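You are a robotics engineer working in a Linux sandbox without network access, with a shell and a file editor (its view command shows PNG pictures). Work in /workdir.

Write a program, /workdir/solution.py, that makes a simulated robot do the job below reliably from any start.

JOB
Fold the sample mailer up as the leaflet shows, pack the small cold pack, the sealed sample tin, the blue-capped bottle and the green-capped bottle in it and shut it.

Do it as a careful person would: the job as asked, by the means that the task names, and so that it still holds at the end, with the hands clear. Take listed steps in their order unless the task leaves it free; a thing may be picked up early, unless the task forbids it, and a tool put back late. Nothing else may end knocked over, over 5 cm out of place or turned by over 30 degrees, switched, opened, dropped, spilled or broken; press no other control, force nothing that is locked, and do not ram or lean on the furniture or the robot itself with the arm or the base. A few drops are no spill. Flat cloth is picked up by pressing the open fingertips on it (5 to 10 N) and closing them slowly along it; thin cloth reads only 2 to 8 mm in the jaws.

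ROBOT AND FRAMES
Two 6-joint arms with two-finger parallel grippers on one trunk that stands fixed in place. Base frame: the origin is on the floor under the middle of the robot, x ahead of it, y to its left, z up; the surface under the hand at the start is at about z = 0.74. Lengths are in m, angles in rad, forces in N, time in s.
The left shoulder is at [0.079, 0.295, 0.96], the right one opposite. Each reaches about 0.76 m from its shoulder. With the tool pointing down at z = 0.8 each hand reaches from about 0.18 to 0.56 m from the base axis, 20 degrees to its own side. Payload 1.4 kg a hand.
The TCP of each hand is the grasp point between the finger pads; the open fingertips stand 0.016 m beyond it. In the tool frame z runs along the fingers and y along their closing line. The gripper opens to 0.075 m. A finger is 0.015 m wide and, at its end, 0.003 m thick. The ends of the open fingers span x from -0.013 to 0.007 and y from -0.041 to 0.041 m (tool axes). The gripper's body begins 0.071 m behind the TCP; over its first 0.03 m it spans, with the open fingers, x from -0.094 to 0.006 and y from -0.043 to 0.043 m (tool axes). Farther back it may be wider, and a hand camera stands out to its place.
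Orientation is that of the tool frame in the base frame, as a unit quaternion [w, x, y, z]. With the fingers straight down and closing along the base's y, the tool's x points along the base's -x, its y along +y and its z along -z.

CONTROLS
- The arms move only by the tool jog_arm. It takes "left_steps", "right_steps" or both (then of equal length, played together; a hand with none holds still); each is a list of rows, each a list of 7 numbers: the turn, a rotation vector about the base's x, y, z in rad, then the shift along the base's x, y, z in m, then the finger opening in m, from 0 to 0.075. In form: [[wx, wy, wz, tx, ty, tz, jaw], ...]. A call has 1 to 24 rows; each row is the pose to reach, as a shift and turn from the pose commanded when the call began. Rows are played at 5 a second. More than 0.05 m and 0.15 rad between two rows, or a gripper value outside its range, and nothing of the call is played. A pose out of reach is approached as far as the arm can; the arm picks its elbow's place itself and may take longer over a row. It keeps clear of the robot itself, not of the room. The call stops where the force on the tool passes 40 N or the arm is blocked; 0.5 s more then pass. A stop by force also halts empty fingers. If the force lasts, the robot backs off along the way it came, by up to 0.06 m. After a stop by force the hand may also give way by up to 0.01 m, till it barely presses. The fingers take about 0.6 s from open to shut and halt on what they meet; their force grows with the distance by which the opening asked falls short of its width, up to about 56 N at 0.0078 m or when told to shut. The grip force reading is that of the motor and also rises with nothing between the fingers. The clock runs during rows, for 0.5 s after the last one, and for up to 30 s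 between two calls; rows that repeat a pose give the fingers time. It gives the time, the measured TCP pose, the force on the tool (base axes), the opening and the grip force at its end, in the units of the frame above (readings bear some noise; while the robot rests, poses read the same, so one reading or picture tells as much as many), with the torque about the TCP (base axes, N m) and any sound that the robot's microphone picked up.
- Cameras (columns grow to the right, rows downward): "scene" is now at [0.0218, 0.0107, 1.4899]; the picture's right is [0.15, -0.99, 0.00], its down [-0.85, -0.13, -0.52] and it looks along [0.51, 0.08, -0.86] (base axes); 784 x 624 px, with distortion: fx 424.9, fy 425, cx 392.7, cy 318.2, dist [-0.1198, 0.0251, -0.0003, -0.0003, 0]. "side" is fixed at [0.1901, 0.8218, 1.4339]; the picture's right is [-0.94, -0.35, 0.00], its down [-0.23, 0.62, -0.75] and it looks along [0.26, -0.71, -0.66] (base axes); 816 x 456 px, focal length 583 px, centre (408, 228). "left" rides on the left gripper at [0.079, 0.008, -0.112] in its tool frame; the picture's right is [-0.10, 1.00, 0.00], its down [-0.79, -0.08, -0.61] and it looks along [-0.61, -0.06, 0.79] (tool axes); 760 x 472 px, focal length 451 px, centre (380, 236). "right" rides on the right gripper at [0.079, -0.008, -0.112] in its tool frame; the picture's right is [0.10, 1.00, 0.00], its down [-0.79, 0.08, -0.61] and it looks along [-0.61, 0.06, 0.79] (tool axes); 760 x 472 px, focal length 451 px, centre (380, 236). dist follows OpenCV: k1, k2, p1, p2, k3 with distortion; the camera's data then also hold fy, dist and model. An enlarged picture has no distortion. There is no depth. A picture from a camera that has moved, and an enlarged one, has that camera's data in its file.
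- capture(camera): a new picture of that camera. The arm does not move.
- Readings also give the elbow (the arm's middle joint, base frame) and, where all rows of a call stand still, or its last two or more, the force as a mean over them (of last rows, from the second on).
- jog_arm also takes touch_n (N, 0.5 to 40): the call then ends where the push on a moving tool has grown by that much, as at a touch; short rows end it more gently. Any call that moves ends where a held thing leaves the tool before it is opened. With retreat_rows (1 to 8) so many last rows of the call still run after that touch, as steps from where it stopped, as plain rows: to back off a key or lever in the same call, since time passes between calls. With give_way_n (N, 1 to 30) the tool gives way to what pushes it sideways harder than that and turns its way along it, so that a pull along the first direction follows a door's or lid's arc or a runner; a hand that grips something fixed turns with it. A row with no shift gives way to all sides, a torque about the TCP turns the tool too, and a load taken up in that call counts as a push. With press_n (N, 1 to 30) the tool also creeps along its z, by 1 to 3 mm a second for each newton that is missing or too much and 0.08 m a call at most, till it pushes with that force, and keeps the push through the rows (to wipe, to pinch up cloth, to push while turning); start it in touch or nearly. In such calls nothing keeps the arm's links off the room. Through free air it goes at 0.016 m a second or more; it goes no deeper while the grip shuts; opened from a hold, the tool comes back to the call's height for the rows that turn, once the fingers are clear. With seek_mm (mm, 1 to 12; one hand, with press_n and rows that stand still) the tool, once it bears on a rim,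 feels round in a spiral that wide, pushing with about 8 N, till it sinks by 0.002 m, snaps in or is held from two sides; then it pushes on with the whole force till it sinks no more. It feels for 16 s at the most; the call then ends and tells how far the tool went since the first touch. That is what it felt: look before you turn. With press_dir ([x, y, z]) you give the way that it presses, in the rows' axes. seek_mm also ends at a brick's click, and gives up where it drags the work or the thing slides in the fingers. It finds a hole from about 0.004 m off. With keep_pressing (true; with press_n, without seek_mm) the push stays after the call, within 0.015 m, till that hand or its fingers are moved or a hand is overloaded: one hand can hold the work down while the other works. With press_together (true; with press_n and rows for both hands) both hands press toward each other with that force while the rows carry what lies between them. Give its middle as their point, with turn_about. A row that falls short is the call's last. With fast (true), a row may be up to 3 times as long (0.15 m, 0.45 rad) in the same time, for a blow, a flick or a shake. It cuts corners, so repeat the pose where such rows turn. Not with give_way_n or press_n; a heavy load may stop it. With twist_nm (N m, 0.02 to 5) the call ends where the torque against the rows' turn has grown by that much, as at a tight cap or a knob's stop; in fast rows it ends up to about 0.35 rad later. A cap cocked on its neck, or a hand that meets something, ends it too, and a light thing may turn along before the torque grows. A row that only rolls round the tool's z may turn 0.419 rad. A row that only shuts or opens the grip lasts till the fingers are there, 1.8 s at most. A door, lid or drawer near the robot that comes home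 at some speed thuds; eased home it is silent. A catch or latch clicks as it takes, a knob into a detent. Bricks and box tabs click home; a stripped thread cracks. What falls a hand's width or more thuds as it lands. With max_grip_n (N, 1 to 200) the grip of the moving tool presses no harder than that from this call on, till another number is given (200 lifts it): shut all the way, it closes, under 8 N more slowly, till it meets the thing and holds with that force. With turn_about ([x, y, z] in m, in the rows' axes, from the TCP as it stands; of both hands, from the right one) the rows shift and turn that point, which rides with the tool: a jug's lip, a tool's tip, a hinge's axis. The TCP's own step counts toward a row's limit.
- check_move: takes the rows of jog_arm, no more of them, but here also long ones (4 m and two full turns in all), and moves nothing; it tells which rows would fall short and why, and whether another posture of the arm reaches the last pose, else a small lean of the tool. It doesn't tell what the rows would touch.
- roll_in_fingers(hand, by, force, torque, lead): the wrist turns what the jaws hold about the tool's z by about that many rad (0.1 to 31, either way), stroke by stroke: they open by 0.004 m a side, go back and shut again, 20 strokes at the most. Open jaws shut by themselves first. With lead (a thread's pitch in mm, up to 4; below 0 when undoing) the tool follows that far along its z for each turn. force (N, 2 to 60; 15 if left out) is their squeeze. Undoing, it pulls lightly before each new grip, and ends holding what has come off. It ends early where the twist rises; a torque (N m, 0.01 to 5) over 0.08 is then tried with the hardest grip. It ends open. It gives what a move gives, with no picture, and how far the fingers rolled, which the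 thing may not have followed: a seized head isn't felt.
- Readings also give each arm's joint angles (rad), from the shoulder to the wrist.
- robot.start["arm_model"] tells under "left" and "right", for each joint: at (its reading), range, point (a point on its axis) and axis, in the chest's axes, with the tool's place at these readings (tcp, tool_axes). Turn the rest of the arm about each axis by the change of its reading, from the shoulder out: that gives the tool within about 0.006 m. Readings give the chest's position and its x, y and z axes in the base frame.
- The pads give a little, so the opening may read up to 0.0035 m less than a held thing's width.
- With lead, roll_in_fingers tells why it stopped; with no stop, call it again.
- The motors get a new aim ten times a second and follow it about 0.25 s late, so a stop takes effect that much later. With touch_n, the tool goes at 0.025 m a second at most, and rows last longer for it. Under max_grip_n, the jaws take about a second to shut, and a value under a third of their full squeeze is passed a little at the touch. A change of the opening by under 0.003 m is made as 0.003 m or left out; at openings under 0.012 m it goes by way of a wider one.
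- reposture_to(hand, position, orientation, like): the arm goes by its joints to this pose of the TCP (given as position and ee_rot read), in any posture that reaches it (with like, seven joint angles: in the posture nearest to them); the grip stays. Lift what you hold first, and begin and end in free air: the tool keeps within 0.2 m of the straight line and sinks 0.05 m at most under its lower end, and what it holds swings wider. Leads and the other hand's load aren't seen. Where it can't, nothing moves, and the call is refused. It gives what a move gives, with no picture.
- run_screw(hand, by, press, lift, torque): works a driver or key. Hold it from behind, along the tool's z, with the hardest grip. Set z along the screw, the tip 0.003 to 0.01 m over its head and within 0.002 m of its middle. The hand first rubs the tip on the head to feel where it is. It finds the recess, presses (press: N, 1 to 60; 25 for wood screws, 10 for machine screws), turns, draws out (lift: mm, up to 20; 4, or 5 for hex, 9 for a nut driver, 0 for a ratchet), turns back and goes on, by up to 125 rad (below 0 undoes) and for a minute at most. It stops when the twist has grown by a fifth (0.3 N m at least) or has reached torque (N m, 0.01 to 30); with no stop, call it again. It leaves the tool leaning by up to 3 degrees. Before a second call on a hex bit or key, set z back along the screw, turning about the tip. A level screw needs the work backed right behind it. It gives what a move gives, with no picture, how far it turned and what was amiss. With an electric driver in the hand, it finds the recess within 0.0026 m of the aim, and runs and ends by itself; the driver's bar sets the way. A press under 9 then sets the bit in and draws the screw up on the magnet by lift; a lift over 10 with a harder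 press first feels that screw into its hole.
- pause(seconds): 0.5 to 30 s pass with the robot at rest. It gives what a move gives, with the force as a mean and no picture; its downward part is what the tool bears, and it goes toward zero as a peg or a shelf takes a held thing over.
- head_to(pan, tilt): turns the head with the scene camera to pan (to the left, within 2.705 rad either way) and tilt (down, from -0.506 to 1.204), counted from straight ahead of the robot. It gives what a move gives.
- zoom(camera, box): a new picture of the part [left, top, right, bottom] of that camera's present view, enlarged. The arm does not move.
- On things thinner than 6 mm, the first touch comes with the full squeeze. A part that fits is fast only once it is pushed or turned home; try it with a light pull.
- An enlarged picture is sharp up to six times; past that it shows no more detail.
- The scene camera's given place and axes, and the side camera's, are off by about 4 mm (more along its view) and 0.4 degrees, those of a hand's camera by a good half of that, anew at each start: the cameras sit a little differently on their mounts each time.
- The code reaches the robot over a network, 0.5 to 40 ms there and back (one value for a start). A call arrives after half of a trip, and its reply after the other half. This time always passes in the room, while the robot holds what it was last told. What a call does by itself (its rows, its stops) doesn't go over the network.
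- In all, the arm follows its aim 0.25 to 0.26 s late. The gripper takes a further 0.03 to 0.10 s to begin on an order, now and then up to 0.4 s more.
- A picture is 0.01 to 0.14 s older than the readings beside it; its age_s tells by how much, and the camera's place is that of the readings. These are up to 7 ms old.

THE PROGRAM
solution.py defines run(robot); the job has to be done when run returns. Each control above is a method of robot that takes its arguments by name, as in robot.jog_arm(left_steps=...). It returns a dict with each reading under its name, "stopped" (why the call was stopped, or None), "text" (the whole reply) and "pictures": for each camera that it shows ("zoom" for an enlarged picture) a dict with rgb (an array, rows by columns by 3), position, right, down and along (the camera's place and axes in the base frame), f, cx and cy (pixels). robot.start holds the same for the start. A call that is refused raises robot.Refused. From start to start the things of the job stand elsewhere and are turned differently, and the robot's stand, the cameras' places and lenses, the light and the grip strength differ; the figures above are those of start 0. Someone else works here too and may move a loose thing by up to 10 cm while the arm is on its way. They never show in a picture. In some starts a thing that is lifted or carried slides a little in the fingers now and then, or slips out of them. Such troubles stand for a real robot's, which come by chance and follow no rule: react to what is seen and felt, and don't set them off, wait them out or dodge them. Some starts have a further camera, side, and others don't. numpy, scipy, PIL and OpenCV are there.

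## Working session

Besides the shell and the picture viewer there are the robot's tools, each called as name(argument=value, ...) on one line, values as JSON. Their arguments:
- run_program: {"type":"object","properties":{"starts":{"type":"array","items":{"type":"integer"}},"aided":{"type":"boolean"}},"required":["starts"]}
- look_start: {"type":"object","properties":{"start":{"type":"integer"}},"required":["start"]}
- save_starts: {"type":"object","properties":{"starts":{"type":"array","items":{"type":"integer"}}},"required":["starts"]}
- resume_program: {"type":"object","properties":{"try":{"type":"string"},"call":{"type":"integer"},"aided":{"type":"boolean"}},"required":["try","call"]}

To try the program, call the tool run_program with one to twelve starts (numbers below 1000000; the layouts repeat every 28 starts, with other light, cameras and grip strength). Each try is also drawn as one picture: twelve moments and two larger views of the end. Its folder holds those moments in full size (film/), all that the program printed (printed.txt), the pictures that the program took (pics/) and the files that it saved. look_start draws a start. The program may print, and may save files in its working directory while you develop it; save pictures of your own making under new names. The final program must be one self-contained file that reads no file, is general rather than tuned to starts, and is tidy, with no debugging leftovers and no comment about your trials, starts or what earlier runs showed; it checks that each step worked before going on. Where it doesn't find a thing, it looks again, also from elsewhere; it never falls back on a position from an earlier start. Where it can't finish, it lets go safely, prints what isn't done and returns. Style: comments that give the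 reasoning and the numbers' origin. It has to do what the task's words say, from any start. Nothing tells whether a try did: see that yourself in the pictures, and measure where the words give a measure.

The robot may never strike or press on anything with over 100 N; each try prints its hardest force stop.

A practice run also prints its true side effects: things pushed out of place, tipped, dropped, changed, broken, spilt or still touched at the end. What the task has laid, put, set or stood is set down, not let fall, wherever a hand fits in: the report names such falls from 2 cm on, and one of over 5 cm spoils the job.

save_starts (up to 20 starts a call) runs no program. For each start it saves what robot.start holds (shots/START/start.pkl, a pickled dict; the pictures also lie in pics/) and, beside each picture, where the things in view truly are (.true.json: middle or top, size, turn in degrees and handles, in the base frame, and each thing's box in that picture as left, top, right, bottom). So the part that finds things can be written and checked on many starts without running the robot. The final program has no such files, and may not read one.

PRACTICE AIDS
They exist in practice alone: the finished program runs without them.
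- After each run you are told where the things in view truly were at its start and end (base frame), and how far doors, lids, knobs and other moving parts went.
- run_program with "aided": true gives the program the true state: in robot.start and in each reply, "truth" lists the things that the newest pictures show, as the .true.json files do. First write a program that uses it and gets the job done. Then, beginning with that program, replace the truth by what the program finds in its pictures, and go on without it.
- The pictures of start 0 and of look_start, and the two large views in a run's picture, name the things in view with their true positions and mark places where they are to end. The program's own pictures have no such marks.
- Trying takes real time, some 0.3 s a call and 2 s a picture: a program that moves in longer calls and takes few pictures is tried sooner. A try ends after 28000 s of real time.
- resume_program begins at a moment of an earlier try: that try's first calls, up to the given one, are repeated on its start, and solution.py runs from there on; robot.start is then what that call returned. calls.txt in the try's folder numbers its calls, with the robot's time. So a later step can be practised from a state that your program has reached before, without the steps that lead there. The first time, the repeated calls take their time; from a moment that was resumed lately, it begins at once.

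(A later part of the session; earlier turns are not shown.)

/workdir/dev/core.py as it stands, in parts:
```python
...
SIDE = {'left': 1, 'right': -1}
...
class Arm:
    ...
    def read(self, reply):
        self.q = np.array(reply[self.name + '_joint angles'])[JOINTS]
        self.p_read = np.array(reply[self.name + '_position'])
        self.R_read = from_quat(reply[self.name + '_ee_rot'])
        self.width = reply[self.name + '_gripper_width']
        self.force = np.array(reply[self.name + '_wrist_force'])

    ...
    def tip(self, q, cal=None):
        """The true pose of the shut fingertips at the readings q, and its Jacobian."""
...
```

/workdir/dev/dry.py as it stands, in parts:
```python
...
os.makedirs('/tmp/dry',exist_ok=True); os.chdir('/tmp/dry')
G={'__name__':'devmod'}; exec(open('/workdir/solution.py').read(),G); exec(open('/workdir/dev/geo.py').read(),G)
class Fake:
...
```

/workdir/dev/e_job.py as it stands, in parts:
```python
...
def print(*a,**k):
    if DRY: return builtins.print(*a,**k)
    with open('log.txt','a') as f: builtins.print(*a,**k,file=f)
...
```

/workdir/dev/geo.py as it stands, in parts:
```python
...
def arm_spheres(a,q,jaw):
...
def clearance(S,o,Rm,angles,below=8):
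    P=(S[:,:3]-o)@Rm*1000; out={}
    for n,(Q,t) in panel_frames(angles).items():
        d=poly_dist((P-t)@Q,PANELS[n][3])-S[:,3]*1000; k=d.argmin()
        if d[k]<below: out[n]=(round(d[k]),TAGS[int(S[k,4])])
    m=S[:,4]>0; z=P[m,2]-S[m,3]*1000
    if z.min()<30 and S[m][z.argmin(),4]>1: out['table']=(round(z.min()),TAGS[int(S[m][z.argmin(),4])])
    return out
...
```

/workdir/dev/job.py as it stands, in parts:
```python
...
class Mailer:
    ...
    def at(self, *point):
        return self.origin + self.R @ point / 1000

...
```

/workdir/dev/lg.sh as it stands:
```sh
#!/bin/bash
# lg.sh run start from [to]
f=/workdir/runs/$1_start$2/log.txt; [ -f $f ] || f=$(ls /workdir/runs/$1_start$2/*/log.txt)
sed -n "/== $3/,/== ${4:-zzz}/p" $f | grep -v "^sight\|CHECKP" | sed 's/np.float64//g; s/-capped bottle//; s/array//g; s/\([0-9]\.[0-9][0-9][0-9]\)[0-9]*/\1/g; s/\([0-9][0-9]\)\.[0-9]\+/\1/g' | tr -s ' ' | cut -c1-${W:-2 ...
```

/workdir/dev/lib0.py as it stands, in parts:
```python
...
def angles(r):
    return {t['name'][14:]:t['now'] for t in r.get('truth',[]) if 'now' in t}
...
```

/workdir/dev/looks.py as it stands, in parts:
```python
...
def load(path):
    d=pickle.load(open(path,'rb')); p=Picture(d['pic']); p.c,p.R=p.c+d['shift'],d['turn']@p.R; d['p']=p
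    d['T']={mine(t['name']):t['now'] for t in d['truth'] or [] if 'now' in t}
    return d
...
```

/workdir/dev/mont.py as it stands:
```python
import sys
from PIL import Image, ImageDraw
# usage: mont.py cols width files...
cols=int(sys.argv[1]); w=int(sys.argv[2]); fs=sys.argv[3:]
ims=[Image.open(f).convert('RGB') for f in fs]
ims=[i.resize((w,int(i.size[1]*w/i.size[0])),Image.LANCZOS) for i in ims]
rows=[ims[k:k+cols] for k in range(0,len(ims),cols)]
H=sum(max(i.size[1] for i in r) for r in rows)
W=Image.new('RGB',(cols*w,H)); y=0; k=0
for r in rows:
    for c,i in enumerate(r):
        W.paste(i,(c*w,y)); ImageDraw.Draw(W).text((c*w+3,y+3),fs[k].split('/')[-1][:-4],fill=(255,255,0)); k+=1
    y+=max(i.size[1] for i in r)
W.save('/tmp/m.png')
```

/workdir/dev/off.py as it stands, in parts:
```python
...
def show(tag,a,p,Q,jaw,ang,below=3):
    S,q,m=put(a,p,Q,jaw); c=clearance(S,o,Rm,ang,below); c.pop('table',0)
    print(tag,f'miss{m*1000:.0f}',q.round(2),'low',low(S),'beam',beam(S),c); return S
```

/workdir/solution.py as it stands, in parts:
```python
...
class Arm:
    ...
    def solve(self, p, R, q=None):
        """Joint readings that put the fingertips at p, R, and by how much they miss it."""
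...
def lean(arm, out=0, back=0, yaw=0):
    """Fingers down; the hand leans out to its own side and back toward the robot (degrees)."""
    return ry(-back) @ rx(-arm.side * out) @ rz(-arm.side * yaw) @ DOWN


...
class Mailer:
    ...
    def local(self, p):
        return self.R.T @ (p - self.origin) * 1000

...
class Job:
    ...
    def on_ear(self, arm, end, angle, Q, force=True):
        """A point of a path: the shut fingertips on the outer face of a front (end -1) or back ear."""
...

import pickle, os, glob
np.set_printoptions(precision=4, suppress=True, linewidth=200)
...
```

View /tmp/m.png

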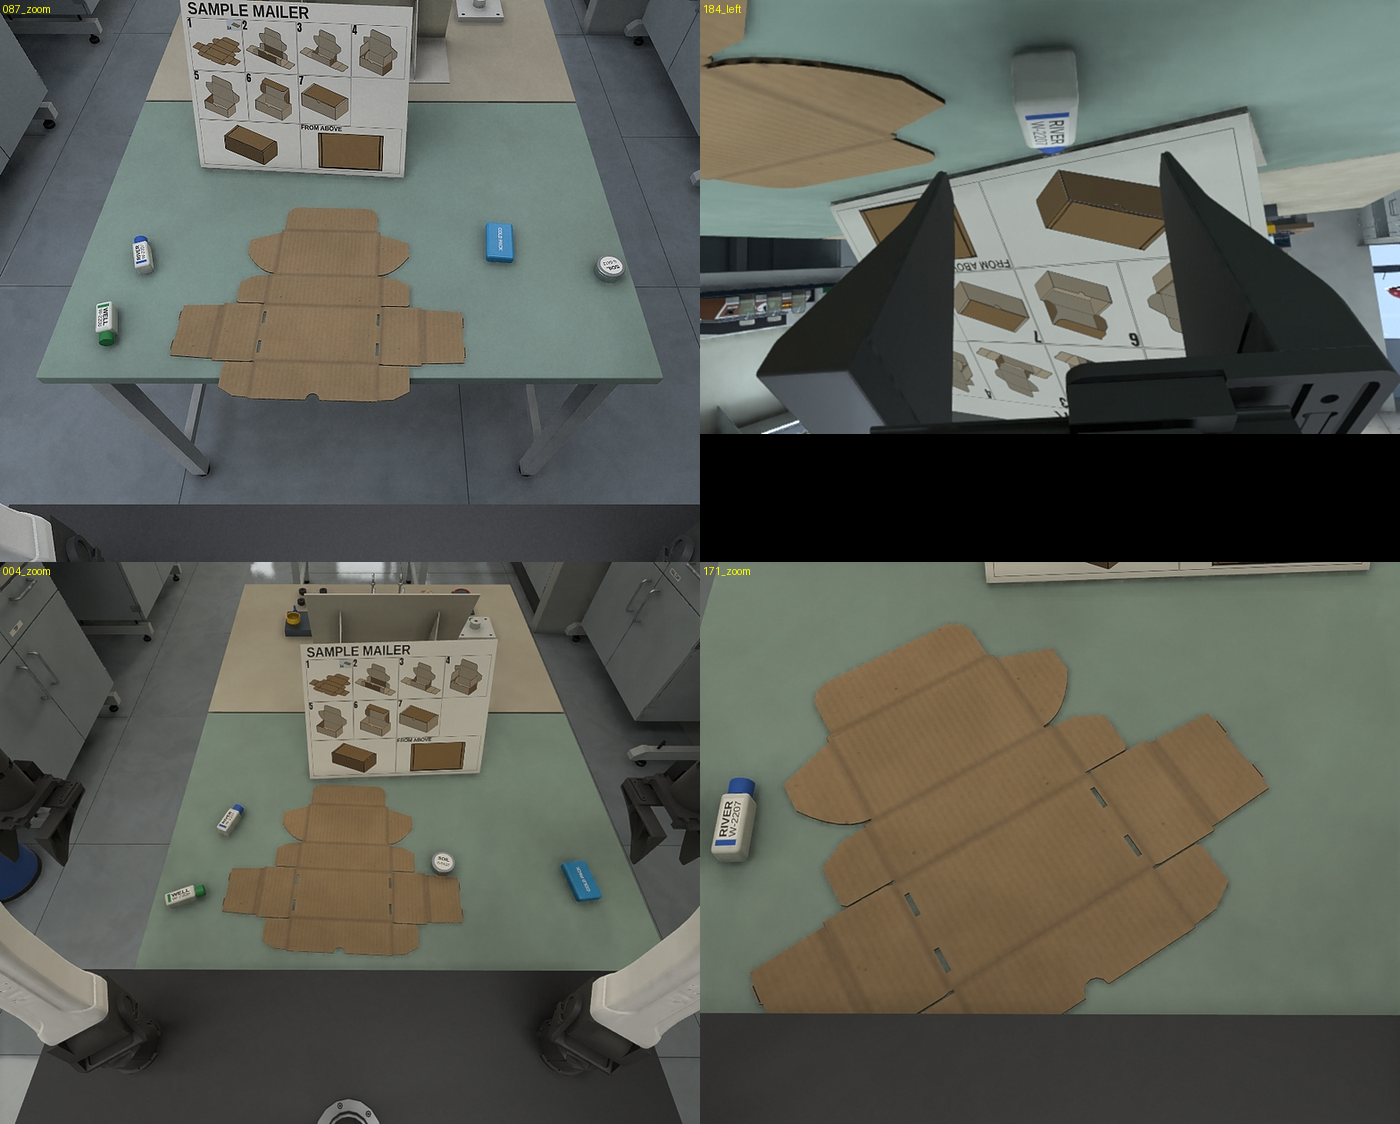

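```bash
cd /workdir; W=170 dev/lg.sh 069 6 turn_blank left_side | grep -v "grasp\|truth\|wall [0-9]\|hold\|under\|span"; W=170 dev/lg.sh 069 6 left_side | head -60
```

```text
== turn_blank
LOOK t152 [ 0.484 -0. ] 180 q0.93 err [-1 7] 0.4 | 
drag (0.6, [[0, -135, 2], [-87, 122, 2]], ([0.011, 0. ]), (0.190))
 dragged [(([-2.2, 3.3, 4. ]), ([ 8.275, -16, 5.223 ])), (([ 4.1, -0.8, 7.8]), ([2.217, 1.087, 3.882]))]
 dragged [(([3.6, 0. , 1.9]), ([ 9.430, -12, 5.760])), (([ 4.3, -1.7, 8.4]), ([0.889, 1.775, 4.455]))]
LOOK t172 [ 0.394 -0.025] 133 q0.94 err [-2 6] -0.0 | 
drag (0.8, [[87, 55, 2], [-87, 122, 2]], ([0.018, 0. ]), (0.159))
 dragged [(([-2.8, -1.9, 7.4]), ([-4.854, 9.789, 2.677])), (([ 3.4, -0.3, 2.9]), ([ 3.558, 10, 5.539]))]
 dragged [(([-2.9, 0.9, 11]), ([-5.278, 9.218, 1.994])), (([2.9, 0.9, 2.4]), ([0.937, 8.786, 5.696]))]
LOOK t188 [ 0.379 -0. ] 110 q0.99 err [-2 7] 0.5 | 
drag (1, [[175, 45, 2], [-87, 55, 2]], ([0.059, 0. ]), (0.232))
 dragged [(([-5.5, -1.4, 8.3]), ([-29, -0.794, 2.450])), (([5.5, 0. , 6.8]), ([-0.423, 1.797, 4.389]))]
 dragged [(([-5.4, -1.6, 9.3]), ([-4.081, 1.523, 2.549])), (([ 4. , -0.6, 7.9]), ([-6.045, 0.285, 3.995]))]
LOOK t201 [ 0.378 -0.007] 95 q0.98 err [-2 6] -0.1 | 
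drag (1, [[175, 45, 2], [-87, 55, 2]], ([0.019, 0. ]), (0.258))
 dragged [(([-5.4, -1.3, 10]), ([-17, -0.005, 2.058])), (([ 4. , -2.6, 7.9]), ([4.937 , 1.118, 4.415]))]
 dragged [(([-6.7, -0.6, 10]), ([-11, 0.47 , 2.554])), (([ 5.4, -0.3, 6.6]), ([1.077, 1.926, 4.391]))]
LOOK t215 [ 0.378 -0.007] 94 q0.98 err [-2 6] -0.5 | 
== keep_room
== lift_edges
LOOK t241 [ 0.378 -0.008] 94 q0.99 err [-3 6] 0.4 FW=5/nan | 
LOOK t266 [ 0.378 -0.008] 94 q0.99 err [-3 6] 0.4 FW=15/nan | 
LOOK t291 [ 0.378 -0.008] 94 q0.97 err [-2 7] -0.5 FW=15/nan F=16/16 | 
LOOK t313 [ 0.378 -0.009] 94 q0.97 err [-3 7] -0.6 FW=15/nan F=24/25 | 
== back_wall
LOOK t385 [ 0.38 -0.01] 94 q0.97 err [-1 6] 0.5 FW=18/nan F=20/20 BW=93/nan lid=-22/-23 | 
== front_wall
LOOK t446 [ 0.378 -0.009] 94 q0.99 err [-3 6] -0.5 FW=95/nan F=20/20 BW=88/nan lid=-23/-23 | 
== square_up
 pinch 0.002
LOOK t468 [ 0.431 -0.003] 0.4 q0.87 err [-2 6] 0.4 F=20/nan BW=88/nan lid=-23/nan | 
== right_ears
LOOK t468 [ 0.431 -0.002] 0.4 q0.87 err [-2 7] 0.4 F=20/nan BW=88/nan lid=-22/nan RBE=-42/nan RFE=-48/-43 | 
 pinch 0.002
LOOK t476 [ 0.433 -0.003] 0.4 q0.87 err [-2 6] 0.4 F=19/nan BW=86/88 lid=-21/-23 | FW=88 RFE=-43
LOOK t553 [ 0.434 -0.002] 0.8 q0.92 err [-2 7] -0.2 F=20/nan BW=87/88 lid=-22/-23 RBE=-33/nan RFE=86/85 | FW=88
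LOOK t598 [ 0.434 -0.002] 0.8 q0.91 err [-2 7] -0.2 F=21/nan BW=82/82 lid=-24/-23 RBE=87/nan RFE=86/69 | FW=88
== left_ears
LOOK t598 [ 0.434 -0.003] 0.9 q0.91 err [-2 6] -0.1 F=21/nan BW=82/82 lid=-23/-23 LBE=-43/-43 LFE=-47/-42 | FW=88 RFE=69
 pinch 0.002
LOOK t612 [ 0.433 -0.002] 0.8 q0.92 err [-3 7] -0.2 F=22/nan BW=82/82 lid=-24/-23 | FW=88 LFE=-42 RFE=69
LOOK t690 [ 0.434 -0.002] 0.6 q0.95 err [-2 7] -0.4 F=24/nan BW=81/80 lid=-27/-23 LBE=87/nan LFE=86/85 | FW=88 RFE=69
== left_side
== left_side
 nudge [ 64 71 192] [3. 1.3 1.3]
LOOK t705 [ 0.434 -0.002] 0.3 q0.91 err [-2 7] 0.3 F=26/nan BW=93/92 lid=-19/-18 | FW=88 LFE=85 RFE=69
 truth [0.434, -0.013, 0.741] y1.0 t0 BW=89 FW=88 LBE=90 LFE=90 LIW=12 LOW=90 LWT=99 RBE=87 RFE=69
 roll [25 95 74] [28. 95 78 ] 0.069 [-1.2 1.6 1.5]
 truth [0.434, -0.012, 0.741] y1.0 t0 FW=88 LBE=89 LFE=89 LIW=3 LOW=83 LWT=75 RBE=87 RFE=69
 roll [30 83 59] [28. 86 56] 0.065 [-1.9 0.1 3.6]
 truth [0.434, -0.012, 0.741] y1.0 t0 BW=89 FW=88 LBE=89 LFE=89 LIW=12 LOW=82 LWT=92 RBE=87 RFE=69
 roll [34 81 48] [28. 81 41] 0.054 [-3.3 0.6 4.6]
 truth [0.434, -0.012, 0.741] y0.0 t0 BW=89 FW=88 LBE=89 LFE=89 LIW=47 LOW=84 LWT=76 RBE=87 RFE=69
 roll [28 82 28] [28. 84 29] 0.044 [-0.9 0.7 3.1]
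 truth [0.434, -0.012, 0.741] y1.0 t0 BW=89 FW=88 LBE=89 LFE=89 LIW=43 LOW=89 LWT=98 RBE=87 RFE=69
 roll [30 90 24] [28. 91. 22.] 0.030 [-1.5 0.7 2.5]
 truth [0.434, -0.013, 0.741] y0.0 t0 BW=89 FW=88 LBE=89 LFE=89 LIW=58 LOW=89 LWT=98 RBE=87 RFE=69
 squeezed [32 98 26] 0.008 [ 1.7 -1.5 -0.2]
 truth [0.435, -0.013, 0.742] y0.0 t0 BW=88 FW=88 LBE=90 LFE=90 LIW=106 LOW=90 LWT=74 RBE=87 RFE=69
 reply: heard: click, click
 pressed [ 29 102 21] [-42 101 71 ] 0.009 [-0.5 0.8 22]
 truth [0.435, -0.013, 0.742] y0.0 t1 BW=88 FW=89 LBE=90 LFE=90 LIW=91 LOW=90 LWT=89 RBE=87 RFE=69
 pressed [ 29 103 18] [-42 102 67] 0.014 [-0.7 1.2 25. ]
 truth [0.435, -0.013, 0.742] y0.0 t0 BW=88 FW=88 LBE=90 LFE=90 LIW=90 LOW=90 LWT=90 RBE=87 RFE=69
LOOK t761 [ 0.432 -0.007] 0.3 q0.97 err [-3 6] 0.3 F=27/nan BW=89/88 lid=-21/-20 LOW=89/nan LWT=87/nan LIW=93/89 | FW=88 RFE=69
== right_side
 pinch 0.002
LOOK t775 [ 0.432 -0.007] 0.5 q0.94 err [-3 6] 0.5 F=26/nan BW=89/88 lid=-21/-20 | FW=88 LIW=89 RFE=69
 truth [0.433, -0.01, 0.742] y1.0 t0 FW=88 LBE=90 LFE=90 LIW=89 LOW=90 LWT=90 RBE=87 RFE=70 RLW=-1 ROW=2
 roll [ 23 -95 74] [ 28. -95 78 ] 0.069 [-1.5 -0.5 -1.1]
 truth [0.433, -0.011, 0.742] y0.0 t0 FW=88 LBE=90 LFE=90 LIW=90 LOW=90 LWT=90 RBE=87 RFE=70 RLW=-1 ROW=2
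 roll [ 22 -90 49] [ 28. -86 56] 0.066 [-1.7 -2.2 0.2]
 truth [0.433, -0.011, 0.742] y0.0 t0 FW=88 LFE=90 LIW=90 LOW=90 LWT=90 RBE=87 RFE=70 RLW=-1 ROW=2 RWT=28
 roll [ 26 -82 38] [ 28. -81 41] 0.053 [-0.4 -0.4 2.3]
 truth [0.433, -0.011, 0.742] y0.0 t0 BW=88 FW=88 LFE=90 LIW=90 LOW=90 LWT=90 RBE=87 RFE=70 RLW=-1 ROW=2
 roll [ 29 -84 30] [ 28. -84 29] 0.043 [-2.1 -1.6 0.9]
 truth [0.433, -0.011, 0.742] y0.0 t0 BW=88 FW=88 LFE=90 LIW=90 LOW=90 LWT=90 RBE=87 RFE=70 ROW=2 RWT=28
 roll [ 34 -88 29] [ 28. -91. 22.] 0.03 [-1.5 -1.4 0.8]
 truth [0.433, -0.011, 0.742] y0.0 t0 BW=88 FW=88 LFE=90 LIW=90 LOW=90 LWT=90 RBE=88 RFE=70 ROW=2 RWT=28
 squeezed [ 32 -99 25] 0.002 [ 1. 1.3 -0.4]
 truth [0.434, -0.01, 0.741] y1.0 t0 FW=88 LBE=90 LFE=90 LIW=90 LOW=90 LWT=90 RBE=91 RFE=69 ROW=2 RWT=28
 pressed [ 29 -97 20] [-42 -98 69] 0.003 [ 0. -0.3 20]
 truth [0.434, -0.01, 0.742] y1.0 t1 FW=90 LBE=90 LFE=90 LIW=90 LOW=90 LWT=90 RBE=88 RFE=66 ROW=2 RWT=28
 pressed [ 26 -105 12] [ -44 -103 62] 0.014 [ 2. 0.2 20]
 truth [0.434, -0.01, 0.742] y1.0 t1 FW=90 LFE=90 LIW=90 LOW=90 LWT=90 RBE=77 RFE=47 RIW=-1 ROW=2 RWT=28
LOOK t830 [ 0.431 -0.004] 0.6 q0.91 err [-2 6] -0.4 F=28/nan BW=89/88 lid=-22/-20 ROW=5/nan RWT=87/nan RIW=93/nan | FW=90 LIW=90 RFE=64
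 truth [0.432, -0.01, 0.742] y1.0 t0 FW=89 LBE=90 LFE=90 LIW=90 LOW=90 LWT=90 RBE=77 RFE=64 RLW=-1 ROW=3
 roll [ 23 -95 75] [ 28. -95 78 ] 0.069 [-0.6 -0.2 -1. ]
 truth [0.432, -0.01, 0.742] y1.0 t0 FW=89 LBE=90 LFE=90 LIW=90 LOW=90 LWT=90 RBE=77 RFE=64 RLW=-1 ROW=3
 roll [ 21 -90 47 ] [ 28. -86 56] 0.065 [-1.7 -2.1 1.2]
 truth [0.432, -0.01, 0.742] y1.0 t0 FW=89 LFE=90 LIW=90 LOW=90 LWT=90 RBE=77 RFE=64 RLW=-1 ROW=3 RWT=28
 roll [ 26 -83 39] [ 28. -81 41] 0.053 [-1. -1.5 1.3]
 truth [0.432, -0.01, 0.742] y1.0 t0 BW=88 FW=89 LFE=90 LIW=90 LOW=90 LWT=90 RBE=78 RFE=64 ROW=3 RWT=28
 roll [ 31 -82 33 ] [ 28. -84 29] 0.043 [-0.9 -1.2 -0.5]
 truth [0.432, -0.01, 0.742] y1.0 t0 BW=88 FW=89 LFE=90 LIW=90 LOW=90 LWT=90 RBE=84 RFE=64 ROW=3 RWT=28
 roll [ 35 -86 29] [ 28. -91. 22.] 0.029 [-0.4 -1.1 1.9]
 truth [0.432, -0.01, 0.742] y1.0 t0 BW=88 FW=89 LFE=90 LIW=90 LOW=90 LWT=90 RBE=88 RFE=64 ROW=3 RWT=28
 squeezed [ 31 -99 23] 0.002 [ 0.6 1.9 -0.3]
 truth [0.432, -0.01, 0.741] y1.0 t0 FW=89 LBE=90 LFE=90 LIW=90 LOW=90 LWT=90 RBE=90 RFE=62 ROW=3 RWT=28
 pressed [ 26 -99 17] [-44 -99 68] 0.003 [-0.4 -0.2 19]
 truth [0.432, -0.01, 0.742] y1.0 t1 FW=90 LBE=90 LFE=90 LIW=90 LOW=90 LWT=90 RBE=86 RFE=55 ROW=3 RWT=28
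 pressed [ 19 -108 3.331] [ -50 -106 55] 0.013 [ 2.6 1.5 15]
 truth [0.432, -0.01, 0.741] y1.0 t0 FW=89 LFE=90 LIW=90 LOW=90 LWT=90 RBE=77 RFE=9 ROW=2 RWT=28
```

```bash
cd /workdir; for s in 6 9; do W=170 dev/lg.sh 069 $s right_ears left_side; done; W=170 dev/lg.sh 069 9 left_side right_side | grep -v truth; grep -n "" runs/069_start6/calls.txt | sed -n '330,345p' | cut -c1-120; ls runs/069_start6/pics/*zoom.png | tr '\n' ' ' | sed 's#runs/069_start6/pics/##g; s/_zoom.png//g'
```

```text
== right_ears
LOOK t468 [ 0.431 -0.002] 0.4 q0.87 err [-2 7] 0.4 F=20/nan BW=88/nan lid=-22/nan RBE=-42/nan RFE=-48/-43 | 
 pinch 0.002
LOOK t476 [ 0.433 -0.003] 0.4 q0.87 err [-2 6] 0.4 F=19/nan BW=86/88 lid=-21/-23 | FW=88 RFE=-43
 truth [0.435, -0.009, 0.742] y0.0 t0 BW=88 FW=88 LFE=-42 lid=-23 RBE=-34 RFE=-42 RLW=-1
 truth [0.436, -0.009, 0.742] y1.0 t0 BW=88 FW=88 LFE=-42 RBE=-34 RFE=143
LOOK t553 [ 0.434 -0.002] 0.8 q0.92 err [-2 7] -0.2 F=20/nan BW=87/88 lid=-22/-23 RBE=-33/nan RFE=86/85 | FW=88
 truth [0.435, -0.009, 0.742] y1.0 t0 BW=82 FW=88 LFE=-42 RBE=146 RFE=85 RLW=-1
LOOK t598 [ 0.434 -0.002] 0.8 q0.91 err [-2 7] -0.2 F=21/nan BW=82/82 lid=-24/-23 RBE=87/nan RFE=86/69 | FW=88
== left_ears
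LOOK t598 [ 0.434 -0.003] 0.9 q0.91 err [-2 6] -0.1 F=21/nan BW=82/82 lid=-23/-23 LBE=-43/-43 LFE=-47/-42 | FW=88 RFE=69
 pinch 0.002
LOOK t612 [ 0.433 -0.002] 0.8 q0.92 err [-3 7] -0.2 F=22/nan BW=82/82 lid=-24/-23 | FW=88 LFE=-42 RFE=69
 truth [0.436, -0.009, 0.742] y1.0 t0 BW=80 FW=88 LBE=145 LFE=-42 RBE=87 RFE=69
 truth [0.436, -0.009, 0.742] y1.0 t0 BW=80 FW=88 LBE=86 LFE=141 RBE=87 RFE=69
LOOK t690 [ 0.434 -0.002] 0.6 q0.95 err [-2 7] -0.4 F=24/nan BW=81/80 lid=-27/-23 LBE=87/nan LFE=86/85 | FW=88 RFE=69
== left_side
== right_ears
LOOK t517 [ 0.432 -0.001] 0.1 q0.90 err [ 2 -1] 0.1 F=22/nan BW=88/nan lid=-22/nan RBE=-43/nan RFE=-50/-44 | 
 pinch 0.002
LOOK t524 [ 0.434 -0.001] 0.1 q0.92 err [ 2 -1] 0.1 F=22/nan BW=88/88 lid=-21/-22 | FW=87 RFE=-44
 truth [0.432, 0.0, 0.742] y0.0 t0 BW=88 FW=88 LFE=-44 RBE=-26 RFE=-44 RLW=-1
 truth [0.432, 0.0, 0.742] y0.0 t0 BW=88 FW=88 LFE=-44 RBE=-26 RFE=143
LOOK t602 [ 0.434 -0.002] 0.2 q0.95 err [ 2 -2] 0.2 F=22/nan BW=88/88 lid=-22/-22 RBE=-26/nan RFE=86/86 | FW=88
 truth [0.432, 0.0, 0.742] y0.0 t0 BW=81 FW=88 LFE=-44 RBE=145 RFE=86 RLW=-1
LOOK t647 [ 0.434 -0.002] 0.3 q0.95 err [ 2 -2] 0.3 F=25/nan BW=83/81 lid=-26/-22 RBE=86/nan RFE=86/69 | FW=88
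== left_ears
LOOK t647 [ 0.434 -0.002] 0.3 q0.94 err [ 2 -2] 0.3 F=25/nan BW=83/81 lid=-26/-22 LBE=-43/-43 LFE=-49/-44 | FW=88 RFE=69
 pinch 0.002
LOOK t661 [ 0.431 -0.002] -0.2 q0.92 err [ 1 -2] -0.2 F=25/nan BW=83/81 lid=-25/-22 | FW=88 LFE=-44 RFE=69
 truth [0.43, 0.0, 0.741] y0.0 t0 BW=78 FW=88 LBE=146 LFE=-43 RBE=85 RFE=69
 truth [0.43, 0.0, 0.742] y0.0 t0 BW=78 FW=88 LBE=87 LFE=141 RBE=85 RFE=69
LOOK t738 [ 0.432 -0.002] -0.2 q0.94 err [ 2 -2] -0.2 F=26/nan BW=80/78 lid=-26/-23 LBE=87/nan LFE=86/84 | FW=88 RFE=69
== left_side
== left_side
 nudge [ 66 73 193] [4. 1.9 1.6]
LOOK t754 [ 0.433 -0.003] -0.9 q0.97 err [ 2 -2] 0.1 F=30/nan BW=93/92 lid=-19/-18 | FW=88 LFE=84 RFE=69
 roll [26 96 78] [28. 95 78 ] 0.070 [-1.1 1.5 1.1]
 roll [32 82 60] [28. 86 56] 0.067 [-0.2 0.6 3. ]
 roll [34 82 47] [28. 81 41] 0.054 [-2.9 2.3 5.6]
 roll [25 84 24] [28. 84 29] 0.043 [-2.4 1.2 1.7]
 roll [26 89 22] [28. 91. 22.] 0.029 [-2.3 1.7 2.9]
 reply: stopped in row 2 (left hand): the held thing left the tool; the commanded pose is now the measured one
 stopped: [(([ 0.57, 0.6 , 2.13, -0.27, 1.93, 0.5 ]), ([-0.7, -0.9, -0.5]))]
RETREAT
LOOK t820 [ 0.439 -0.005] -1.0 q0.99 err [ 2 -2] 0.0 F=30/nan BW=91/nan lid=-20/nan LOW=89/nan LWT=9/70 LIW=1/nan | RFE=69
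 pinch 0.0
LOOK t831 [ 0.411 -0.015] -4.1 q0.98 err [ 2 -3] -0.1 F=30/nan BW=91/90 lid=-23/-21 | FW=82 RFE=69
 roll [24 95 76] [28. 95 78 ] 0.070 [-1.9 2.1 -0.5]
 roll [22 90 48] [28. 86 56] 0.065 [-2.5 1.8 0.4]
 roll [25 82 37] [28. 81 41] 0.054 [-1.7 1.4 0.4]
 roll [30 82 32] [28. 84 29] 0.043 [-1.3 1.3 0.9]
 roll [35 87 30] [28. 91. 22.] 0.029 [ 0.2 -0.4 1.1]
 squeezed [29 94 23] 0.008 [-0.1 -2.1 -0.1]
 reply: heard: click, click
 pressed [25 97 19] [-44 98 70 ] 0.009 [-2.6 0.8 25]
 pressed [25 99 16] [-45 99 66 ] 0.014 [-1.5 1.2 25]
LOOK t887 [ 0.401 -0.026] -8.5 q0.96 err [ 2 -3] -0.5 F=30/nan BW=90/88 lid=-23/-21 LOW=89/nan LWT=87/nan LIW=93/nan | FW=88 RFE=70
== right_side
330:330 661.9 s jog_arm
331:331 662.7 s jog_arm
332:332 663.6 s jog_arm
333:333 664.5 s jog_arm
334:334 665.4 s jog_arm
335:335 666.3 s jog_arm
336:336 667.0 s jog_arm
337:337 667.0 s zoom
338:338 682.6 s pause
339:339 684.8 s jog_arm
340:340 685.9 s jog_arm
341:341 689.8 s jog_arm
342:342 689.8 s zoom
343:343 692.9 s jog_arm
344:344 696.3 s jog_arm
345:345 698.5 s jog_arm
004 005 006 034 062 063 087 088 105 106 126 127 128 139 147 155 163 164 175 188 202 212 223 231 238 255 262 272 273 277 293 313 319 335 340 341 348 363 383 389 395 411 417 420 422 424 426 429 431 433 437 444 459 466 469 471 473 475 478 480 482 485 500 506 509 511 513 515 518 520 522 525 540 546 549 551 553 555 558 560 562 565 
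```

```bash
cd /workdir; W=170 dev/lg.sh 069 9 right_side | grep -v truth | head -12; awk '$2>805 && $2<850' runs/069_start9/calls.txt | tr '\n' ';'; python3 - <<'E'
import pickle,glob,numpy as np
np.set_printoptions(precision=3,suppress=True)
exec(open('/workdir/dev/core.py').read())
s0=pickle.load(open('/workdir/shots/9/start.pkl','rb')); A=[Arm(n,s0) for n in SIDE]
for f in sorted(glob.glob('/workdir/runs/069_start9/look_*.pkl'))[-9:]:
    d=pickle.load(open(f,'rb')); print(f[-6:-4],d['after'][0],[a.tip(q)[0] for a,q in zip(A,d['q'])])
E
```

```text
== right_side
 pinch 0.002
LOOK t910 [0.428 0.002] -0.3 q0.95 err [ 2 -2] -0.3 F=29/nan BW=89/nan lid=-22/nan | RFE=70
 pinch 0.002
LOOK t917 [0.428 0.001] -0.1 q0.96 err [ 1 -3] -0.1 F=30/nan BW=90/88 lid=-23/-21 | FW=88 RFE=70
 roll [ 43 -94 88] [ 28. -95 78 ] 0.070 [-1.4 -1.2 0.9]
 roll [ 38 -96 58] [ 28. -86 56] 0.067 [-2.9 -2.3 1.9]
 roll [ 42 -90 50 ] [ 28. -81 41] 0.053 [-0.5 -0.7 0.4]
 roll [ 48 -90 47] [ 28. -84 29] 0.043 [-3.2 -2.3 1.7]
 roll [ 49 -93 44] [ 28. -91. 22.] 0.03 [-2.3 -2.1 0.9]
 squeezed [ 57 -91 51] 0.002 [-0.5 -4.1 -1.3]
 pressed [ 48 -95 42] [-25 -84 87 ] 0.004 [ 4.3 -1.6 9.3]
409 805.2 s jog_arm;410 807.0 s jog_arm;411 808.7 s jog_arm;412 810.4 s jog_arm;413 815.8 s jog_arm;414 818.5 s jog_arm;415 820.4 s jog_arm;416 820.4 s zoom;417 825.2 s jog_arm;418 826.2 s jog_arm;419 827.1 s jog_arm;420 828.0 s jog_arm;421 829.7 s jog_arm;422 831.0 s jog_arm;423 831.1 s zoom;424 834.4 s jog_arm;425 836.8 s jog_arm;426 837.7 s jog_arm;427 838.6 s jog_arm;428 839.9 s jog_arm;429 842.0 s jog_arm;430 845.6 s jog_arm;431 846.3 s jog_arm;432 847.0 s jog_arm;433 847.7 s jog_arm;434 848.5 s jog_arm;435 849.2 s jog_arm;436 849.9 s jog_arm;27 [ 0.433 -0.003  0.74 ] [array([0.3  , 0.473, 0.956]), array([ 0.374, -0.058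,  0.775])]
28 [ 0.439 -0.005  0.74 ] [array([0.3  , 0.475, 0.956]), array([ 0.335, -0.456,  0.99 ])]
29 [ 0.411 -0.015  0.74 ] [array([0.3  , 0.475, 0.956]), array([ 0.353, -0.08 ,  0.759])]
30 [ 0.401 -0.026  0.74 ] [array([0.298, 0.473, 0.955]), array([ 0.345, -0.086,  0.755])]
31 [0.428 0.002 0.74 ] [array([0.3  , 0.475, 0.957]), array([ 0.314, -0.445,  0.968])]
32 [0.428 0.001 0.74 ] [array([0.368, 0.063, 0.778]), array([ 0.315, -0.445,  0.968])]
33 [0.427 0.004 0.74 ] [array([0.366, 0.064, 0.778]), array([ 0.333, -0.456,  0.989])]
34 [0.428 0.004 0.74 ] [array([0.367, 0.065, 0.778]), array([ 0.334, -0.456,  0.99 ])]
35 [0.426 0.005 0.74 ] [array([0.365, 0.064, 0.777]), array([ 0.335, -0.457,  0.99 ])]
```

```bash
cd /workdir
cat dev/geo.py | head -75; python3 dev/mont.py 2 700 runs/069_start6/pics/293_zoom.png runs/069_start6/pics/335_zoom.png
```

```text
# offline clearance model and drawing (dev only)
import pickle
def _line(a,b,n): return [np.array(a,float)+(np.array(b,float)-a)*t for t in np.linspace(0,1,n)]
def hand_spheres(jaw):
    """tool frame about the shut tips, mm: x,y,z,r,tag (0 tip, 1 finger, 2 body, 3 camera)"""
    S=[]
    for s in (1,-1):
        for h in (1.5,6,12,18,25,32,40,48,56,63,70,77):
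            t=3+0.12*h if h<25 else min(24,6+0.4*(h-25)); w=6+h if h<=56 else min(97,62+(h-56)*2.5)
            r=min(t/2,4)
            for x in np.linspace(6-r,-w+r,int((w+6)/9)+2):
                for y in {r,t-r}: S.append([x,s*(jaw*500+y),-h,r,0 if h<20 else 1])
    for x in np.linspace(-87,-4,7):
        for y in np.linspace(-31,31,5): S.append([x,y,-91,12,2])
    for h in range(110,200,15): S.append([-44,0,-h,29,2])
    S.append([-82,0,-115,15,2])
    for x in range(-10,70,10): S.append([x,0,-138,6,3])
    S.append([85,0,-138,20,3])
    return np.array(S)
def arm_spheres(a,q,jaw):
    p,R,axes,pts=a.chain(q); tip=p+R@TIP
    S=hand_spheres(jaw); out=np.c_[tip+S[:,:3]@R.T/1000,S[:,3]/1000,S[:,4]]
    ex=[]
    for d in (0.0,0.015,0.028): ex.append([*(pts[4]+d*axes[4]),0.034,4])
    for P in _line(pts[3],pts[4]+0.0*axes[4],5): ex.append([*P,0.034,4])
    for d in (-0.015,0.015): ex.append([*(pts[3]+d*axes[3]),0.036,4])
    for P in _line(pts[3],pts[2],9)[1:]: ex.append([*P,0.04,5])
    out=np.r_[out,ex]
    # carry over to the calibrated pose
    pt,Rt,_=a.tip(q); out[:,:3]=(out[:,:3]-tip)@(Rt@R.T).T+pt
    return out
def poly_dist(P,poly):
    """P in the flat blank's frame (mm) to the panel's mid-plane polygon"""
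    A=np.array(poly,float); B=np.roll(A,-1,0); d=B-A
    t=np.clip(((P[:,None,:2]-A)*d).sum(2)/(d*d).sum(1),0,1)
    e=np.linalg.norm(P[:,None,:2]-A-t[...,None]*d,axis=2).min(1)
    c=((A[:,1]>P[:,1:2])!=(B[:,1]>P[:,1:2]))&(P[:,0:1]<A[:,0]+d[:,0]*(P[:,1:2]-A[:,1])/np.where(d[:,1]==0,1e-9,d[:,1]))
    e[c.sum(1)%2==1]=0
    return np.hypot(e,P[:,2]-1.5)-1.5
TAGS=['tip','finger','body','cam','wrist','forearm']
def clearance(S,o,Rm,angles,below=8):
    P=(S[:,:3]-o)@Rm*1000; out={}
    for n,(Q,t) in panel_frames(angles).items():
        d=poly_dist((P-t)@Q,PANELS[n][3])-S[:,3]*1000; k=d.argmin()
        if d[k]<below: out[n]=(round(d[k]),TAGS[int(S[k,4])])
    m=S[:,4]>0; z=P[m,2]-S[m,3]*1000
    if z.min()<30 and S[m][z.argmin(),4]>1: out['table']=(round(z.min()),TAGS[int(S[m][z.argmin(),4])])
    return out
def gap(S,T):
    d=np.linalg.norm(S[:,None,:3]-T[None,:,:3],axis=2)-S[:,None,3]-T[None,:,3]; i,j=np.unravel_index(d.argmin(),d.shape)
    return round(d[i,j]*1000),TAGS[int(S[i,4])],TAGS[int(T[j,4])]
def draw(Ss,o,Rm,angles,size=380,scale=0.75,title=''):
    ims=[]
    for V in (np.array([[0,-1,0],[-1,0,0],[0,0,-1.]]),np.array([[0,-1,0],[0,0,-1],[1,0,0.]]),np.array([[-1,0,0],[0,0,-1],[0,-1,0.]])):
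        im=np.full((size,size,3),255,np.uint8); items=[]; c=np.array([20,0,110])
        uv=lambda P: ((P-c)@V[:2].T*scale+size/2).astype(np.int32)
        for n,(Q,t) in panel_frames(angles).items():
            P=np.array([[*p,1.5] for p in PANELS[n][3]])@Q.T+t; items.append((P.mean(0)@V[2],'p',uv(P)))
        for k,S in enumerate(Ss):
            P=(S[:,:3]-o)@Rm*1000
            for p,r,g in zip(P,S[:,3],S[:,4]): items.append((p@V[2],'s',(uv(p),max(1,int(r*1000*scale)),(200-25*int(g),120,60) if k==0 else (60,120,200-25*int(g)))))
        for _,kind,d in sorted(items,key=lambda x:-x[0]):
            if kind=='p': cv2.fillPoly(im,[d],(140,190,225))
            else: cv2.circle(im,tuple(map(int,d[0])),d[1],d[2],-1)
        for _,kind,d in items:
            if kind=='p': cv2.polylines(im,[d],True,(0,0,0),1)
        ims.append(im)
    im=np.hstack(ims); cv2.putText(im,title,(4,14),0,0.45,(0,0,200)); return im
def offline(start=0):
    s=pickle.load(open(f'/workdir/shots/{start}/start.pkl','rb')); return [Arm(n,s) for n in SIDE]
def beam(S):
    d=np.hypot(np.maximum(S[:,0]-0.153,0),np.maximum(np.abs(S[:,2]-0.862)-0.031,0))-S[:,3]; return round(d.min()*1000)
```

View /tmp/m.png

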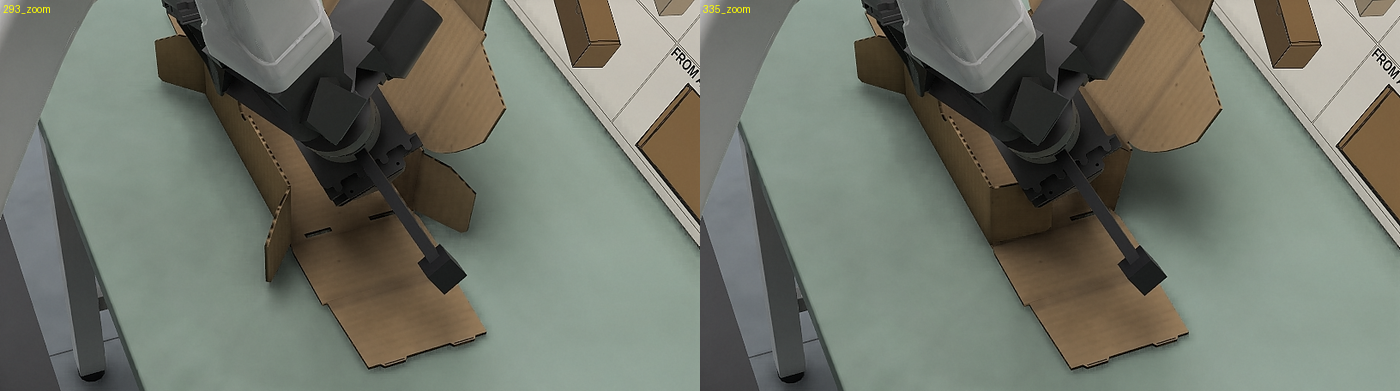

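```bash
cd /workdir; cat > dev/offj.py <<'E'
import numpy as np, pickle
exec(open('/workdir/solution.py').read().split('import pickle, os')[0]); exec(open('/workdir/dev/geo.py').read())
np.set_printoptions(precision=2,suppress=True,linewidth=200)
class RB: start=pickle.load(open('/workdir/shots/0/start.pkl','rb'))
job=Job(RB); L,R=job.rig.arms; box=job.box; box.origin=np.array([0.43,0,0.74])
def chk(tag,a,p,Q,jaw=0,*_,below=8,**ang):
    q,m=min((a.solve(p,Q,np.array(q0)) for q0 in (a.q_aim,[0.7*a.side,0.7,1.7,0.3,1.57,0],)),key=lambda x:x[1]); a.q_aim=q
    S=arm_spheres(a,q,jaw); c=clearance(S,box.origin,box.R,{**box.angles,**ang},below)
    print(tag,box.local(p).round(),f'miss{m*1000:.0f}' if m>0.001 else '',{k.replace('left ','L').replace('right ','R'):v for k,v in c.items()}); return S
E
cat > /tmp/t.py <<'E'
exec(open('/workdir/dev/offj.py').read())
box.angles.update({'back wall':86,'front wall':88,'lid':-22,'flap':20,'right front ear':-43,'left front ear':-43,'left back ear':-43})
a=R
for e in (-42,0,40,80,95,110):
    box.angles['right back ear']=e
    chk(f'p1 {e}',a,*job.on_ear(a,1,e if e>-42 else -64,lean(a,54,10)),below=12)
for e in (-20,-10,0,15,40,90):
    box.angles['right back ear']=max(e,20)
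    chk(f'p2 {e}',a,*job.on_ear(a,1,e,lean(a,36,27,88)),below=25)
p,Q=job.on_ear(a,1,-10,lean(a,36,27,88))[:2]
chk('appr',a,p+[0,-0.05,0.04],Q,below=25); chk('appr',a,p+[0,-0.02,0.0],Q,below=25)
E
python3 /tmp/t.py
```

```text
p1 -42 [  95. -113.   22.]  {'Rback ear': (-5, 'finger'), 'Rwing': (9, 'body')}
p1 0 [  63. -141.   22.]  {'Rback ear': (-2, 'tip')}
p1 40 [  35. -136.   22.]  {'Rback ear': (1, 'tip')}
p1 80 [  16. -112.   22.]  {'Rback ear': (1, 'tip'), 'Rwing': (6, 'body')}
p1 95 [  14. -100.   20.]  {'Rback ear': (0, 'tip'), 'Rwing': (-5, 'body')}
p1 110 [ 16. -91.  18.]  {'Rback ear': (0, 'tip'), 'Rwing': (-9, 'body')}
p2 -20 [  74. -137.   22.]  {'back wall': (23, 'finger'), 'Rback ear': (-4, 'finger'), 'Router wall': (22, 'tip'), 'Rwing': (6, 'finger')}
p2 -10 [  67. -140.   22.]  {'Rback ear': (-4, 'finger'), 'Router wall': (18, 'tip'), 'Rwing': (13, 'finger')}
p2 0 [  61. -141.   22.]  {'Rback ear': (-4, 'finger'), 'Router wall': (16, 'tip'), 'Rwing': (19, 'finger')}
p2 15 [  51. -142.   22.]  {'Rback ear': (-4, 'finger'), 'Router wall': (15, 'tip')}
p2 40 [  35. -137.   22.]  {'Rback ear': (-4, 'finger'), 'Router wall': (15, 'tip')}
p2 90 [  14. -107.   21.]  {'base': (16, 'tip'), 'front wall': (22, 'finger'), 'Rfront ear': (23, 'body'), 'Rback ear': (-3, 'tip'), 'Router wall': (14, 'tip')}
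appr [  67. -190.   62.]  {}
appr [  67. -160.   22.]  {'Router wall': (18, 'tip'), 'Rwall top': (21, 'tip'), 'Rinner wall': (23, 'tip'), 'Rwing': (22, 'finger')}
```

```bash
cd /workdir; cat > /tmp/t.py <<'E'
exec(open('/workdir/dev/offj.py').read())
box.angles.update({'back wall':88,'front wall':88,'lid':-22,'flap':20,'right front ear':-43,'left front ear':-43,'left back ear':-43})
a=R
for x0 in (0.43,0.46):
  box.origin[0]=x0
  for Q in ((62,5),(64,0),):
    print(x0,Q); Q=lean(a,*Q)
    box.angles['right back ear']=-43
    for P in ((106,-165,22),(106,-120,22)): chk('  in',a,box.at(*P),Q,below=20)
    for e in (-42,0,40,75):
        box.angles['right back ear']=e; t=np.radians(e)
        P=np.array([54,-100.2,22])+33*np.array([-np.sin(t),-np.cos(t),0])+7*np.array([np.cos(t),-np.sin(t),0])
        S=chk(f'  p1 {e}',a,box.at(*P),Q,below=20)
    print(a.q_aim,(S[S[:,4]>1][:,2]-S[S[:,4]>1][:,3]).min()-0.74)
E
python3 /tmp/t.py
```

```text
0.43 (62, 5)
  in [ 106. -165.   22.]  {'table': (26, 'body')}
  in [ 106. -120.   22.]  {'Rback ear': (9, 'tip'), 'table': (26, 'body')}
  p1 -42 [  81. -120.   22.]  {'Rback ear': (-3, 'tip'), 'table': (26, 'body')}
  p1 0 [  61. -133.   22.]  {'Rback ear': (-3, 'tip'), 'Router wall': (16, 'tip'), 'table': (26, 'body')}
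  p1 40 [  38. -130.   22.]  {'Rback ear': (0, 'tip'), 'Router wall': (16, 'tip'), 'table': (26, 'body')}
  p1 75 [  24. -116.   22.]  {'Rback ear': (3, 'tip'), 'Router wall': (16, 'tip'), 'table': (26, 'body')}
[0.05 0.99 1.62 0.34 0.5  0.11] 0.02564218092799908
0.43 (64, 0)
  in [ 106. -165.   22.]  {'table': (22, 'body')}
  in [ 106. -120.   22.]  {'Rback ear': (10, 'tip'), 'table': (22, 'body')}
  p1 -42 [  81. -120.   22.]  {'Rback ear': (-3, 'tip'), 'table': (22, 'body')}
  p1 0 [  61. -133.   22.]  {'Rback ear': (-2, 'tip'), 'Router wall': (17, 'tip'), 'table': (22, 'body')}
  p1 40 [  38. -130.   22.]  {'Rback ear': (0, 'tip'), 'Router wall': (17, 'tip'), 'Rinner wall': (19, 'body'), 'table': (22, 'body')}
  p1 75 [  24. -116.   22.]  {'Rback ear': (3, 'tip'), 'Router wall': (17, 'tip'), 'Rinner wall': (19, 'body'), 'table': (22, 'body')}
[0.05 1.05 1.52 0.47 0.46 0.11] 0.02203043555430717
0.46 (62, 5)
  in [ 106. -165.   22.] miss4 {'table': (26, 'body')}
  in [ 106. -120.   22.]  {'Rback ear': (9, 'tip'), 'table': (26, 'body')}
  p1 -42 [  81. -120.   22.]  {'Rback ear': (-3, 'tip'), 'table': (26, 'body')}
  p1 0 [  61. -133.   22.]  {'Rback ear': (-3, 'tip'), 'Router wall': (16, 'tip'), 'table': (26, 'body')}
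  p1 40 [  38. -130.   22.]  {'Rback ear': (0, 'tip'), 'Router wall': (16, 'tip'), 'table': (26, 'body')}
  p1 75 [  24. -116.   22.]  {'Rback ear': (3, 'tip'), 'Router wall': (16, 'tip'), 'table': (26, 'body')}
[0.05 1.08 1.42 0.46 0.5  0.11] 0.025642485827805928
0.46 (64, 0)
  in [ 106. -165.   22.] miss16 {'table': (24, 'body')}
  in [ 106. -120.   22.] miss8 {'Rback ear': (2, 'tip'), 'table': (23, 'body')}
  p1 -42 [  81. -120.   22.]  {'Rback ear': (-3, 'tip'), 'table': (22, 'body')}
  p1 0 [  61. -133.   22.]  {'Rback ear': (-2, 'tip'), 'Router wall': (17, 'tip'), 'table': (22, 'body')}
  p1 40 [  38. -130.   22.]  {'Rback ear': (0, 'tip'), 'Router wall': (17, 'tip'), 'Rinner wall': (19, 'body'), 'table': (22, 'body')}
  p1 75 [  24. -116.   22.]  {'Rback ear': (3, 'tip'), 'Router wall': (17, 'tip'), 'Rinner wall': (19, 'body'), 'table': (22, 'body')}
[0.04 1.15 1.31 0.59 0.46 0.1 ] 0.02203197227669762
```

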